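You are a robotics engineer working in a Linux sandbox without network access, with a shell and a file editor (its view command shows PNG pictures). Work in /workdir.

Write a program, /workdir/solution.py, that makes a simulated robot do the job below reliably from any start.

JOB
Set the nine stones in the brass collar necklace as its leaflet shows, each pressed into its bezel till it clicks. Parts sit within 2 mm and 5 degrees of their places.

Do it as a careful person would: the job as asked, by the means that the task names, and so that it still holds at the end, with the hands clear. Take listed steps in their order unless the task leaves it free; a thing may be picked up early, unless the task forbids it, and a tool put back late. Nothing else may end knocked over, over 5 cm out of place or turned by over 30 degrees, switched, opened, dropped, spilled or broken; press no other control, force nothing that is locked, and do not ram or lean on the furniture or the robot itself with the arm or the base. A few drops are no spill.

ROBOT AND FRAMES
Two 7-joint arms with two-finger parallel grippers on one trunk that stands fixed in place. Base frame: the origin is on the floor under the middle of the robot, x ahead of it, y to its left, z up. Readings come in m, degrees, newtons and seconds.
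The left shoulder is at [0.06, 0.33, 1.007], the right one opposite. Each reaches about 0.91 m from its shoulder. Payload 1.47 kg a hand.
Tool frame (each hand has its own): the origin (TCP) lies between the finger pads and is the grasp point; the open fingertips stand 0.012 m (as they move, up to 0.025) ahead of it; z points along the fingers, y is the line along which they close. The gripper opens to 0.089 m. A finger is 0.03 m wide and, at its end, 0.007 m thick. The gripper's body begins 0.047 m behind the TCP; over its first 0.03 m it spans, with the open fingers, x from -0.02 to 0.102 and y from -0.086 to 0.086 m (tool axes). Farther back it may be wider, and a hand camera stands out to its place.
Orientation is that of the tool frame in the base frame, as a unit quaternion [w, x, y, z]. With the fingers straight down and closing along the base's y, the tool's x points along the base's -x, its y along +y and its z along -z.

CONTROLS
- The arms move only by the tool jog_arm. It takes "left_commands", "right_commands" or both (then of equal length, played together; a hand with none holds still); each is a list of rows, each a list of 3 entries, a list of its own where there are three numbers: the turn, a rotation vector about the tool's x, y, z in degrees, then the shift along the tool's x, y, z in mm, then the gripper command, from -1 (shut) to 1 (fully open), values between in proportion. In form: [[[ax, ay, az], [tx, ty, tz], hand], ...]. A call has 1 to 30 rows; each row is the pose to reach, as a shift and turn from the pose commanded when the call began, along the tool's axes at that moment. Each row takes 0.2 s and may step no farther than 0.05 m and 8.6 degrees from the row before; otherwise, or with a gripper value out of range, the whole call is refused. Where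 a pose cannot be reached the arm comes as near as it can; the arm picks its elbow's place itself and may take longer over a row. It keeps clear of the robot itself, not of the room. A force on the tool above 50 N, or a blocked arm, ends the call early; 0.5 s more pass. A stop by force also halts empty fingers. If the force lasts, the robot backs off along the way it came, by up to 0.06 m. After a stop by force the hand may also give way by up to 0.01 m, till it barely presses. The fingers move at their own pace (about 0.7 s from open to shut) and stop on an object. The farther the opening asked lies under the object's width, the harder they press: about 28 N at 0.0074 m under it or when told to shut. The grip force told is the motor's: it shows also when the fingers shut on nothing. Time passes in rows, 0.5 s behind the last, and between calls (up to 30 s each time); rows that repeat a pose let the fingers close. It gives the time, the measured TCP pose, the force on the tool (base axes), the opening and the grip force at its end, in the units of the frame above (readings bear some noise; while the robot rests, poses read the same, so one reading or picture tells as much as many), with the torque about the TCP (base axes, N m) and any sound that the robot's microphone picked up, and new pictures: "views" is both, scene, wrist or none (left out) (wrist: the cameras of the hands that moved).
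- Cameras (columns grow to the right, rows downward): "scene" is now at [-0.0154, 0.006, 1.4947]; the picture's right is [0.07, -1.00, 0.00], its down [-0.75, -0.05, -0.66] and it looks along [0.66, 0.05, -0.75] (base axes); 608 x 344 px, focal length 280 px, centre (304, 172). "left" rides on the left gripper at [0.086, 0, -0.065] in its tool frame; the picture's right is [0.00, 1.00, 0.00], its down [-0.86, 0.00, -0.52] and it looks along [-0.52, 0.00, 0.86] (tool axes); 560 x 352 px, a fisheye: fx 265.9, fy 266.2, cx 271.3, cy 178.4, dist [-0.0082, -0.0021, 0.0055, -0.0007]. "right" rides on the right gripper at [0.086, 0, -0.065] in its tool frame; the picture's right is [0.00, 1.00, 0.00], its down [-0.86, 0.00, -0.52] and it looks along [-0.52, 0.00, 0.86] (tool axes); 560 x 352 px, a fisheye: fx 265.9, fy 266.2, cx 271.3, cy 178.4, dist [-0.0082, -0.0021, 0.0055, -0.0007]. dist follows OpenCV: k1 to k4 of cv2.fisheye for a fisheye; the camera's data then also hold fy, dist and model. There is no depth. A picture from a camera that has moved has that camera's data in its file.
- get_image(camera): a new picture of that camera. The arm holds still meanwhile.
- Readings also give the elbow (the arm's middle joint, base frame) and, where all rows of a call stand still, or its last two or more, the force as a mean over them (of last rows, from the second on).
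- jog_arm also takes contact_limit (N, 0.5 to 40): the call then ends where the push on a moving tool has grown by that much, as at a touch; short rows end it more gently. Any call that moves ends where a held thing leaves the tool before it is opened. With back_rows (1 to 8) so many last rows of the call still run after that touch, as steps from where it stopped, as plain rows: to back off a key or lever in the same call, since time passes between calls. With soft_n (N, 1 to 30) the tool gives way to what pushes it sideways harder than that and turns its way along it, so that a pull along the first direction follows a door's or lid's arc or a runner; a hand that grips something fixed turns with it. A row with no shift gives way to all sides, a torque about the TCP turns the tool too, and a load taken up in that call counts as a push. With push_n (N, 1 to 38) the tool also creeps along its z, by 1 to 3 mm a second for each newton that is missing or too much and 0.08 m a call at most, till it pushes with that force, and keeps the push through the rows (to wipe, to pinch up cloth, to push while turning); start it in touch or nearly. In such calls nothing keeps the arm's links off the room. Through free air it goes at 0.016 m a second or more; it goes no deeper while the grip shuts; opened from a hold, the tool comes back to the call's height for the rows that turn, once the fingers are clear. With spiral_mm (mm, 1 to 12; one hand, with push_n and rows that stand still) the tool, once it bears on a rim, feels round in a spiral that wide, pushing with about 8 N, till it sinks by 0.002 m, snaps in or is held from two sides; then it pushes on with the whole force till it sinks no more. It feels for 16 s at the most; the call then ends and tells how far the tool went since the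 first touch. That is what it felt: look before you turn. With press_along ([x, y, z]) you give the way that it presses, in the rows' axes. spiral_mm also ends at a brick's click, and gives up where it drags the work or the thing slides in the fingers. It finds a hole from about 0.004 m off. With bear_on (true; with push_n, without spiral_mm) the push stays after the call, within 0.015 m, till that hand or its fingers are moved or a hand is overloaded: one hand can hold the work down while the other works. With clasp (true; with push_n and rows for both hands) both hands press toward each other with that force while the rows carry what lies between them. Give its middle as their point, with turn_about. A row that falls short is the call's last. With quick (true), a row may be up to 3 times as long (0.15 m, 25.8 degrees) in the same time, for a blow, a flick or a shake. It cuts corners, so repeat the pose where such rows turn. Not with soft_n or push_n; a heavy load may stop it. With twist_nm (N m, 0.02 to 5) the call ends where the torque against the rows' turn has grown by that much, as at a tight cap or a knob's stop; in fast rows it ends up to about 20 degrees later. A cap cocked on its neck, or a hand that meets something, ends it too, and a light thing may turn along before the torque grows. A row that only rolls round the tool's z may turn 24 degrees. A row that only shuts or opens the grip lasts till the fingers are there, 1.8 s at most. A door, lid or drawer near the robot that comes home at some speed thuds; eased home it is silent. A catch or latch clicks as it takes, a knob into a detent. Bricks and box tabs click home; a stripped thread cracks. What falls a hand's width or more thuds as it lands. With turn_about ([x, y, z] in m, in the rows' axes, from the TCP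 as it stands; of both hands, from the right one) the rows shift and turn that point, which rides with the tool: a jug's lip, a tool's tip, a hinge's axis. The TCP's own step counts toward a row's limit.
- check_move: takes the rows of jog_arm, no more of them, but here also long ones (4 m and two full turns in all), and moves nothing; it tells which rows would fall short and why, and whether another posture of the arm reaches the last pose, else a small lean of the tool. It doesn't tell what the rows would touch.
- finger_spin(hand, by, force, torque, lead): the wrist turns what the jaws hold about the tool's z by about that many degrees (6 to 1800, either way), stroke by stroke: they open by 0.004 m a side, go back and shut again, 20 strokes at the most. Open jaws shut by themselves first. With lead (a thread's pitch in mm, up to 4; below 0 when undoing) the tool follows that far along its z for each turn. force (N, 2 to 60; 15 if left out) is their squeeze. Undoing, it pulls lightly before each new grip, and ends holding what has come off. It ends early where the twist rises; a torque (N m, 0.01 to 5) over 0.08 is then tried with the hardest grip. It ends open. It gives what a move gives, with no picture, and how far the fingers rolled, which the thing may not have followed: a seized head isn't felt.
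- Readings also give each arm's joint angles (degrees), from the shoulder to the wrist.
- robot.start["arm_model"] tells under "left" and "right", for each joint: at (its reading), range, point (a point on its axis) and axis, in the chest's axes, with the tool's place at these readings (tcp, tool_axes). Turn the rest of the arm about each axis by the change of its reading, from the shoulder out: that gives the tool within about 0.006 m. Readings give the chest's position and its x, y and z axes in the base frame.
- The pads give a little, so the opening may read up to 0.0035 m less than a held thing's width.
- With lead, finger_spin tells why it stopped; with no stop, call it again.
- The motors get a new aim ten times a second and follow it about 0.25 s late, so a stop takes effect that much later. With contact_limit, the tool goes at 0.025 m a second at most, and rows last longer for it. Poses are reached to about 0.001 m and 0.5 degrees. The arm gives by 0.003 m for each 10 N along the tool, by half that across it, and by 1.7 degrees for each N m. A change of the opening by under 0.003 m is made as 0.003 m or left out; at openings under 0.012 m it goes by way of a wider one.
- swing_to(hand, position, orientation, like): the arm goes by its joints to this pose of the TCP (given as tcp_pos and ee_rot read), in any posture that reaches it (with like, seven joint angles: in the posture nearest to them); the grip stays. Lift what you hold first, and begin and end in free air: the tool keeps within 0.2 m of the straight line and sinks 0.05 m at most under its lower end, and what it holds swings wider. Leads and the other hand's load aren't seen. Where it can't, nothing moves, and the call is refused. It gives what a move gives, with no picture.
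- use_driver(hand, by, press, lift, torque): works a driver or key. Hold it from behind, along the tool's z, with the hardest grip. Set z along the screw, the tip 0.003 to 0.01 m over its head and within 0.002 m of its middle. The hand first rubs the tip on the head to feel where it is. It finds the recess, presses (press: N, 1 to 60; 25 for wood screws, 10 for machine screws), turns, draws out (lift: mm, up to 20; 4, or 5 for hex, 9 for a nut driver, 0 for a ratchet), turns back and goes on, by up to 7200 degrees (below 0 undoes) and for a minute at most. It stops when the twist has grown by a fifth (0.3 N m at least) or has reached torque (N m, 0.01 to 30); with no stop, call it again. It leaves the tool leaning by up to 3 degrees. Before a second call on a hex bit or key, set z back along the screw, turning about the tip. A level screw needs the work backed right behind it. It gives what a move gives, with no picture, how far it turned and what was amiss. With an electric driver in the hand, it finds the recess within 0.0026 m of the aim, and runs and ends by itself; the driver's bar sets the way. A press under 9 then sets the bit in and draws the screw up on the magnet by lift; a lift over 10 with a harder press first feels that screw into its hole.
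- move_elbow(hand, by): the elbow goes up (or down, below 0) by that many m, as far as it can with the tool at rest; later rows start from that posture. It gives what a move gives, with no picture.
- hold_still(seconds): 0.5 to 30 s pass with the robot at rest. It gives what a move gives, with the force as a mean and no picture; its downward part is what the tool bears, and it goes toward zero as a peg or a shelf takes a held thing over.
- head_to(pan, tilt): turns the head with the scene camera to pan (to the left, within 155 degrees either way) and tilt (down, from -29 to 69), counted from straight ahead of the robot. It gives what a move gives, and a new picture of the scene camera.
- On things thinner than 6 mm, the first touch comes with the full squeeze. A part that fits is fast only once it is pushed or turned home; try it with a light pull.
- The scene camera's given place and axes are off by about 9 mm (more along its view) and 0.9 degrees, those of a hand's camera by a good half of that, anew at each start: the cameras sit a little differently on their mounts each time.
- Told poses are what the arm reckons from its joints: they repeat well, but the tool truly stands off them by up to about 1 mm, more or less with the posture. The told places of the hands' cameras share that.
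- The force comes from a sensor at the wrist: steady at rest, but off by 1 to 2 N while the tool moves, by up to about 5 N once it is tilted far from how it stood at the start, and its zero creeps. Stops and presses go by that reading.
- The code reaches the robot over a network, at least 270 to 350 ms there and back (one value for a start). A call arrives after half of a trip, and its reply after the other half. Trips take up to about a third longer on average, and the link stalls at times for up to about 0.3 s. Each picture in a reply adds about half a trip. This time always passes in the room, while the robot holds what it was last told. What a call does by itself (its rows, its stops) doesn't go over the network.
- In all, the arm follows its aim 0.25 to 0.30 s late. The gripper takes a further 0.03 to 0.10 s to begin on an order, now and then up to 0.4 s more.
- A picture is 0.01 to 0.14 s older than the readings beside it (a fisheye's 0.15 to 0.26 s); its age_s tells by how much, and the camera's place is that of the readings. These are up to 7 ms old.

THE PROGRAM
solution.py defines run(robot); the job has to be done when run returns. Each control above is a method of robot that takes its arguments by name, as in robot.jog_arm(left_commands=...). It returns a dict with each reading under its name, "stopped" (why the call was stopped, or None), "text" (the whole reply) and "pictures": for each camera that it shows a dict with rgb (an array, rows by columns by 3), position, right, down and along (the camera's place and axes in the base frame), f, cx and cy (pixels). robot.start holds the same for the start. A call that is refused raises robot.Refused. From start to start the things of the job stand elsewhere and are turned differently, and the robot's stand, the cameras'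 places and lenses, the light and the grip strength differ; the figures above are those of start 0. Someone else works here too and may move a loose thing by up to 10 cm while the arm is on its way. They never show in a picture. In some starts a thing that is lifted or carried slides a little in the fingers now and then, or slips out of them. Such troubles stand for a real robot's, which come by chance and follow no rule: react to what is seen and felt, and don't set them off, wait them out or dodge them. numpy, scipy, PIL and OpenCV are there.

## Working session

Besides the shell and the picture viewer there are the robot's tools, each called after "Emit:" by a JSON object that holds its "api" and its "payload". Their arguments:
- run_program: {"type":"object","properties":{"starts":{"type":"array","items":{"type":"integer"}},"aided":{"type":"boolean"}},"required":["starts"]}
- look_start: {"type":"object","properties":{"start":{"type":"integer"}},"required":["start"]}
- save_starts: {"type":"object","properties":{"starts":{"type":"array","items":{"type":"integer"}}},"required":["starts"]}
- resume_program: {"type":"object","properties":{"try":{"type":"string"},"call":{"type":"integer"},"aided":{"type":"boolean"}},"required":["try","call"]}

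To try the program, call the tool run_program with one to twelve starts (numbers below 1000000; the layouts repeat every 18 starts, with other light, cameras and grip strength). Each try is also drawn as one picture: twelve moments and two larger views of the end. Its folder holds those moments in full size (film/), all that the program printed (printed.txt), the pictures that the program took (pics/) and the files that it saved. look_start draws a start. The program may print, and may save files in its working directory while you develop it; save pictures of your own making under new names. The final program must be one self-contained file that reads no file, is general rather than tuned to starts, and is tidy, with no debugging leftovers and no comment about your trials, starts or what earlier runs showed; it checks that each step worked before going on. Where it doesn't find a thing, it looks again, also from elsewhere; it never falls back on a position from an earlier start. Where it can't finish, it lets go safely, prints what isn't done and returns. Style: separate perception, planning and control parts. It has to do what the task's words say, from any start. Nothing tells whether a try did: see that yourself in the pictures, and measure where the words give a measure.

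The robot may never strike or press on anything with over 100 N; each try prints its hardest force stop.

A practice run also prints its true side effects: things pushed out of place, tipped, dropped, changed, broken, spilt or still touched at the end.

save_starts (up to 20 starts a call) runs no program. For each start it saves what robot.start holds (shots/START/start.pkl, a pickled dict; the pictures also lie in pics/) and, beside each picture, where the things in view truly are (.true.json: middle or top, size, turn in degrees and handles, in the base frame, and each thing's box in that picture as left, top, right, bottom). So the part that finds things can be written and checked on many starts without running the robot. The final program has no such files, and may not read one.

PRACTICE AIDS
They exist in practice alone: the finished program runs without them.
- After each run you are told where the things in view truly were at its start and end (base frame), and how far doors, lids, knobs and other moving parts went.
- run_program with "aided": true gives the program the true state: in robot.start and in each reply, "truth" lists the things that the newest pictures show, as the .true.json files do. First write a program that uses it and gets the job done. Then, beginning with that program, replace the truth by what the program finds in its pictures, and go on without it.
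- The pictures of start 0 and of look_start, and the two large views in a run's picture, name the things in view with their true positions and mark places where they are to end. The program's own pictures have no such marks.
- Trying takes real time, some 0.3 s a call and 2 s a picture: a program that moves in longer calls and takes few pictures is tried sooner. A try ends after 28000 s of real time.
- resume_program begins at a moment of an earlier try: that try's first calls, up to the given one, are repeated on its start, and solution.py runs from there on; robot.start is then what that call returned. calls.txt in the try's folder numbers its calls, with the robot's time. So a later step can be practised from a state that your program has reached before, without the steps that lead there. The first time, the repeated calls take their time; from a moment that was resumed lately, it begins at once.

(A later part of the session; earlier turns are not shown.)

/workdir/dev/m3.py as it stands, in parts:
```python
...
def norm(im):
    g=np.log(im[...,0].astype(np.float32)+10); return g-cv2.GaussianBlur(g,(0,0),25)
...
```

View /tmp/end.png

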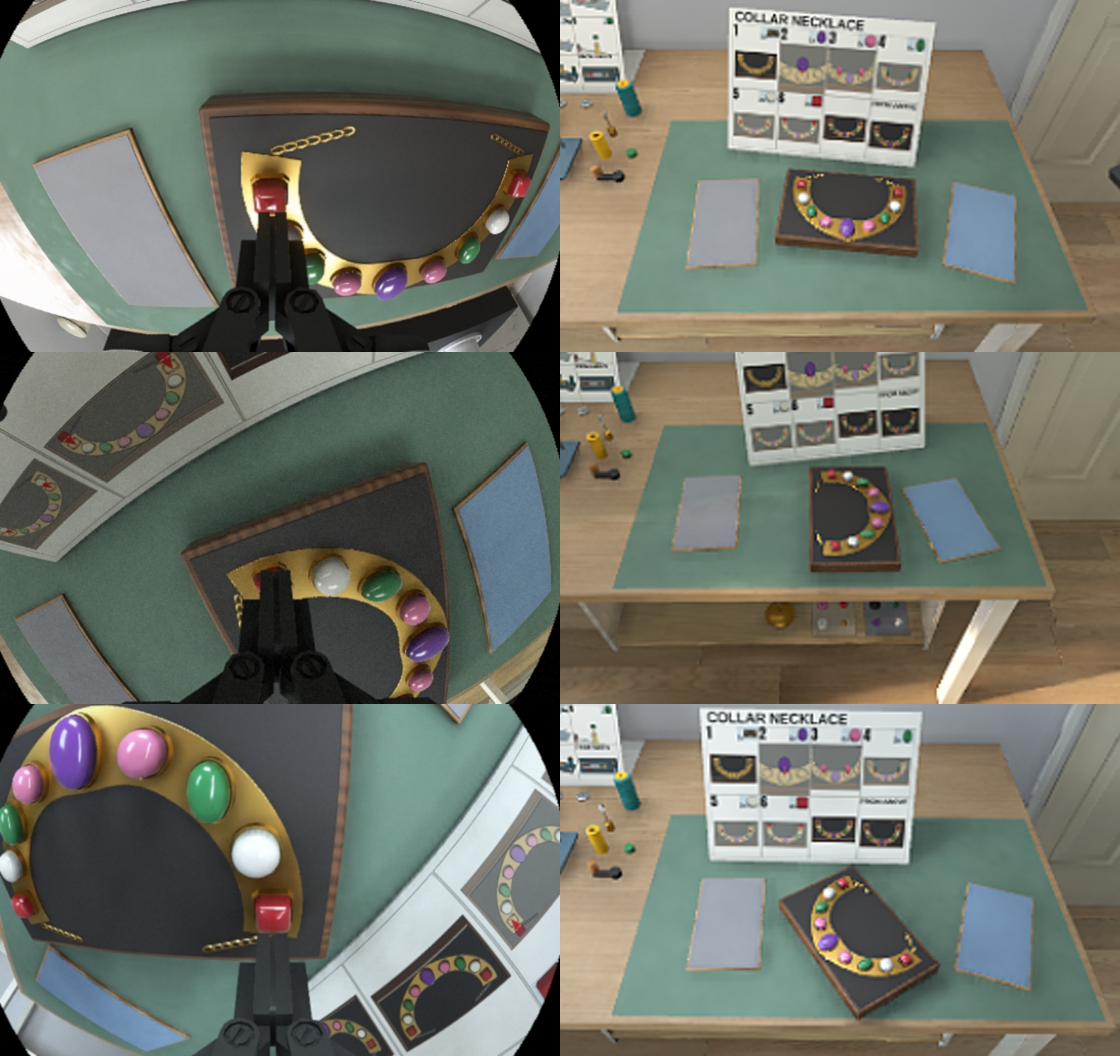

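```bash
cd /workdir && cat > /tmp/chk.py <<'E'
import numpy as np
D={
6010:((.519,-.076,-96),[('r',.566,.018,174),('w',.511,-.165,0),('g',.483,-.142,-95),('p',.475,-.03,0),('P',.461,-.069,-98),('p',.466,-.11,0),('w',.531,.014,0),('r',.544,-.177,-96)]),
6011:((.63,-.074,1),[('r',.728,-.037,-90),('g',.701,-.101,179),('p',.671,-.123,0),('P',.631,-.132,0),('p',.59,-.124,0),('w',.72,-.071,0)]),
6012:((.646,.01,2),[('r',.547,.043,92),('w',.556,.009,0),('g',.576,-.02,-180),('p',.688,-.037,0),('P',.648,-.048,-178),('p',.607,-.04,0),('g',.717,-.015,2),('w',.736,.015,0),('r',.742,.05,-88)]),
6013:((.569,-.043,-86),[('r',.599,.058,4),('w',.577,-.132,0),('g',.546,-.115,94),('p',.518,-.005,0),('P',.512,-.046,-86),('p',.523,-.086,0),('g',.537,.026,-86),('w',.565,.048,0),('r',.612,-.138,-86)]),
6014:((.589,.018,-92),[('r',.628,.115,88),('w',.588,-.072,0),('g',.559,-.051,89),('p',.541,.06,0),('P',.531,.02,89),('p',.539,-.021,0),('g',.563,.09,89),('w',.593,.108,0),('r',.623,-.081,-91)]),
6015:((.473,.094,25),[('r',.546,.169,25),('w',.39,.058,0),('g',.42,.039,24),('p',.53,.067,0),('P',.497,.042,25),('p',.456,.032,0),('g',.548,.098,26),('w',.554,.134,0),('r',.368,.086,25)]),
6016:((.467,-.074,-148),[('r',.57,-.053,-58),('w',.392,-.124,0),('g',.392,-.088,31),('p',.476,-.011,0),('P',.436,-.025,-148),('p',.407,-.054,0),('w',.545,-.028,0),('r',.403,-.157,122)]),
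6017:((.533,-.002,-12),[('r',.445,.054,168),('w',.622,-.019,0),('g',.596,-.044,169),('p',.483,-.042,0),('P',.521,-.059,168),('p',.563,-.059,0),('g',.458,-.015,168),('w',.445,.018,0),('r',.636,.013,168)]),
6018:((.591,-.076,65),[('r',.6,.028,-115),('w',.551,-.157,0),('g',.586,-.152,-114),('p',.653,-.061,0),('P',.644,-.101,64),('p',.618,-.134,0),('g',.647,-.025,-115),('w',.628,.006,0),('r',.516,-.149,-115)]),
6019:((.581,.009,164),[('r',.477,0,-105),('w',.667,-.017,0),('g',.656,.017,-15),('p',.555,.067,0),('P',.596,.065,164),('p',.633,.045,0),('g',.52,.055,163),('w',.493,.032,0),('r',.665,-.053,164)]),
6020:((.531,-.033,79),[('r',.513,.07,-101),('w',.512,-.122,0),('g',.545,-.108,80),('p',.587,-.003,0),('P',.588,-.044,-102),('p',.571,-.083,0),('g',.572,.03,-101),('w',.546,.055,0),('r',.476,-.123,79)]),
6021:((.575,.126,-87),[('r',.607,.226,-177),('w',.582,.036,0),('g',.551,.054,93),('p',.524,.164,0),('P',.517,.123,92),('p',.528,.083,0),('g',.544,.195,93),('w',.573,.216,0),('r',.617,.03,3)]),
}
loc={}
for s,((x,y,t),st) in D.items():
    c,n=np.cos(np.radians(t)),np.sin(np.radians(t))
    for k,a,b,yaw in st:
        u,v=c*(a-x)+n*(b-y),-n*(a-x)+c*(b-y)
        per={'r':90,'g':180,'P':180}.get(k)
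        e=0 if per is None else (yaw-t+per/2)%per-per/2
        loc.setdefault(k,[]).append((abs(u)*1e3,v*1e3,e))
for k,v in loc.items():
    v=np.array(v); m=np.median(v[:,:2],0)
    print(k,m.round(1),'max off mm',np.linalg.norm(v[:,:2]-m,axis=1).max().round(1),'max yaw',abs(v[:,2]).max())
E
python3 /tmp/chk.py; cmp solution.py runs/031_start6021/solution.py && echo "final == tried"; python3 dev/lint.py; grep -n -i -E "open\(|imwrite|imread|pickle|truth|debug|TODO|trial|start [0-9]|sleep" solution.py; grep -n "^import\|^from\|^# =\|^# -\|print(" solution.py; sed -n 1,40p solution.py
```

```text
r [97.9 36.8] max off mm 1.7 max yaw 1.0
w [90.1  2. ] max off mm 1.2 max yaw 0.0
g [ 70.5 -28. ] max off mm 1.5 max yaw 2.0
p [ 40.6 -48.9] max off mm 1.3 max yaw 0.0
P [  0.2 -58. ] max off mm 1.3 max yaw 2.0
final == tried
unused def run
6:from contextlib import suppress
7:from copy import copy
8:from dataclasses import dataclass
9:from itertools import combinations, product
11:import cv2
12:import numpy as np
13:from scipy import ndimage
14:from scipy.spatial.transform import Rotation
78:# ======================================================================================
80:# ======================================================================================
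215:# ======================================================================================
217:# ======================================================================================
310:# ---------------------------------------------------------------------------- the collar
420:# ---------------------------------------------------------------------------- the mat and the leaflet
504:# ---------------------------------------------------------------------------- finding stones
578:# ---------------------------------------------------------------------------- the pose of a stone
787:# ======================================================================================
789:# ======================================================================================
843:# ---------------------------------------------------------------------------- reach
872:# ---------------------------------------------------------------------------- clearance
928:# ---------------------------------------------------------------------------- routes
976:# ---------------------------------------------------------------------------- where to look from
1028:# ---------------------------------------------------------------------------- grips
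1258:# ======================================================================================
1260:# ======================================================================================
1464:# ======================================================================================
1466:# ======================================================================================
1964:                print(f"Trying again: {trouble}.")
1983:        print(f"Not done, no stone is set: {trouble}.")
1989:    print(f"Not done, these stones are not set: {', '.join(unset)}." if unset else "All nine stones are set.")
"""Set the nine stones in the brass collar necklace, in the order of its leaflet.

Parts: knowledge of the things, perception, planning, control, and the job itself.
Lengths are in metres and angles in degrees, unless a name says otherwise.
"""
from contextlib import suppress
from copy import copy
from dataclasses import dataclass
from itertools import combinations, product

import cv2
import numpy as np
from scipy import ndimage
from scipy.spatial.transform import Rotation

MM = 0.001
UP = np.array([0.0, 0.0, 1.0])


def rot_z(angle):
    return Rotation.from_euler("z", angle, degrees=True).as_matrix()


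def rot_y(angle):
    return Rotation.from_euler("y", angle, degrees=True).as_matrix()


def rot_vec(radians):
    return Rotation.from_rotvec(radians).as_matrix()


def unit(v):
    return v / (np.linalg.norm(v, axis=-1, keepdims=True) + 1e-12)


def wrap(angle, period=360.0):
    return (angle + period / 2) % period - period / 2


def heading(v):
```

```bash
cd /workdir && for d in runs/028_start* runs/031_start*; do p=$d/printed.txt; echo "$(basename $d) slid=$(grep -c -i 'slid' $p) left_tool=$(grep -c 'left the tool' $p) other=$(grep 'Trying again' $p | grep -v -i 'slid' | grep -v 'left the tool' | sed 's/Trying again: //' | cut -c1-50 | sort | uniq -c | tr '\n' ';') | $(tail -1 $p | cut -c1-60)"; done
```

```text
028_start5000 slid=2 left_tool=3 other=     19 neither hand can take the red stone where it lies.;      3 something is in the way of the fingers.;      2 the fingers missed the red stone.; | Not done, these stones are not set: red.
028_start5001 slid=0 left_tool=1 other= | All nine stones are set.
028_start5002 slid=0 left_tool=0 other=      1 no pink stone lies where one was seen.; | All nine stones are set.
028_start5003 slid=0 left_tool=0 other= | All nine stones are set.
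028_start5004 slid=1 left_tool=0 other=      1 no white stone lies where one was seen.; | All nine stones are set.
028_start5005 slid=1 left_tool=1 other=      1 no purple stone lies where one was seen.; | All nine stones are set.
028_start5006 slid=0 left_tool=0 other= | All nine stones are set.
028_start5007 slid=0 left_tool=0 other= | All nine stones are set.
028_start5008 slid=0 left_tool=0 other=      1 no white stone lies where one was seen.; | All nine stones are set.
028_start5009 slid=2 left_tool=1 other=      1 the red stone slipped out of the fingers.; | All nine stones are set.
028_start5018 slid=0 left_tool=1 other= | All nine stones are set.
028_start5036 slid=0 left_tool=0 other=      1 no red stone lies where one was seen.; | All nine stones are set.
031_start6010 slid=0 left_tool=0 other= | All nine stones are set.
031_start6011 slid=0 left_tool=0 other= | All nine stones are set.
031_start6012 slid=1 left_tool=1 other=      1 no white stone lies where one was seen.; | All nine stones are set.
031_start6013 slid=0 left_tool=0 other= | All nine stones are set.
031_start6014 slid=1 left_tool=1 other= | All nine stones are set.
031_start6015 slid=1 left_tool=1 other= | All nine stones are set.
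031_start6016 slid=1 left_tool=0 other= | All nine stones are set.
031_start6017 slid=2 left_tool=0 other= | All nine stones are set.
031_start6018 slid=3 left_tool=1 other= | All nine stones are set.
031_start6019 slid=0 left_tool=0 other= | All nine stones are set.
031_start6020 slid=0 left_tool=0 other= | All nine stones are set.
031_start6021 slid=1 left_tool=0 other=      1 no white stone lies where one was seen.; | All nine stones are set.
```

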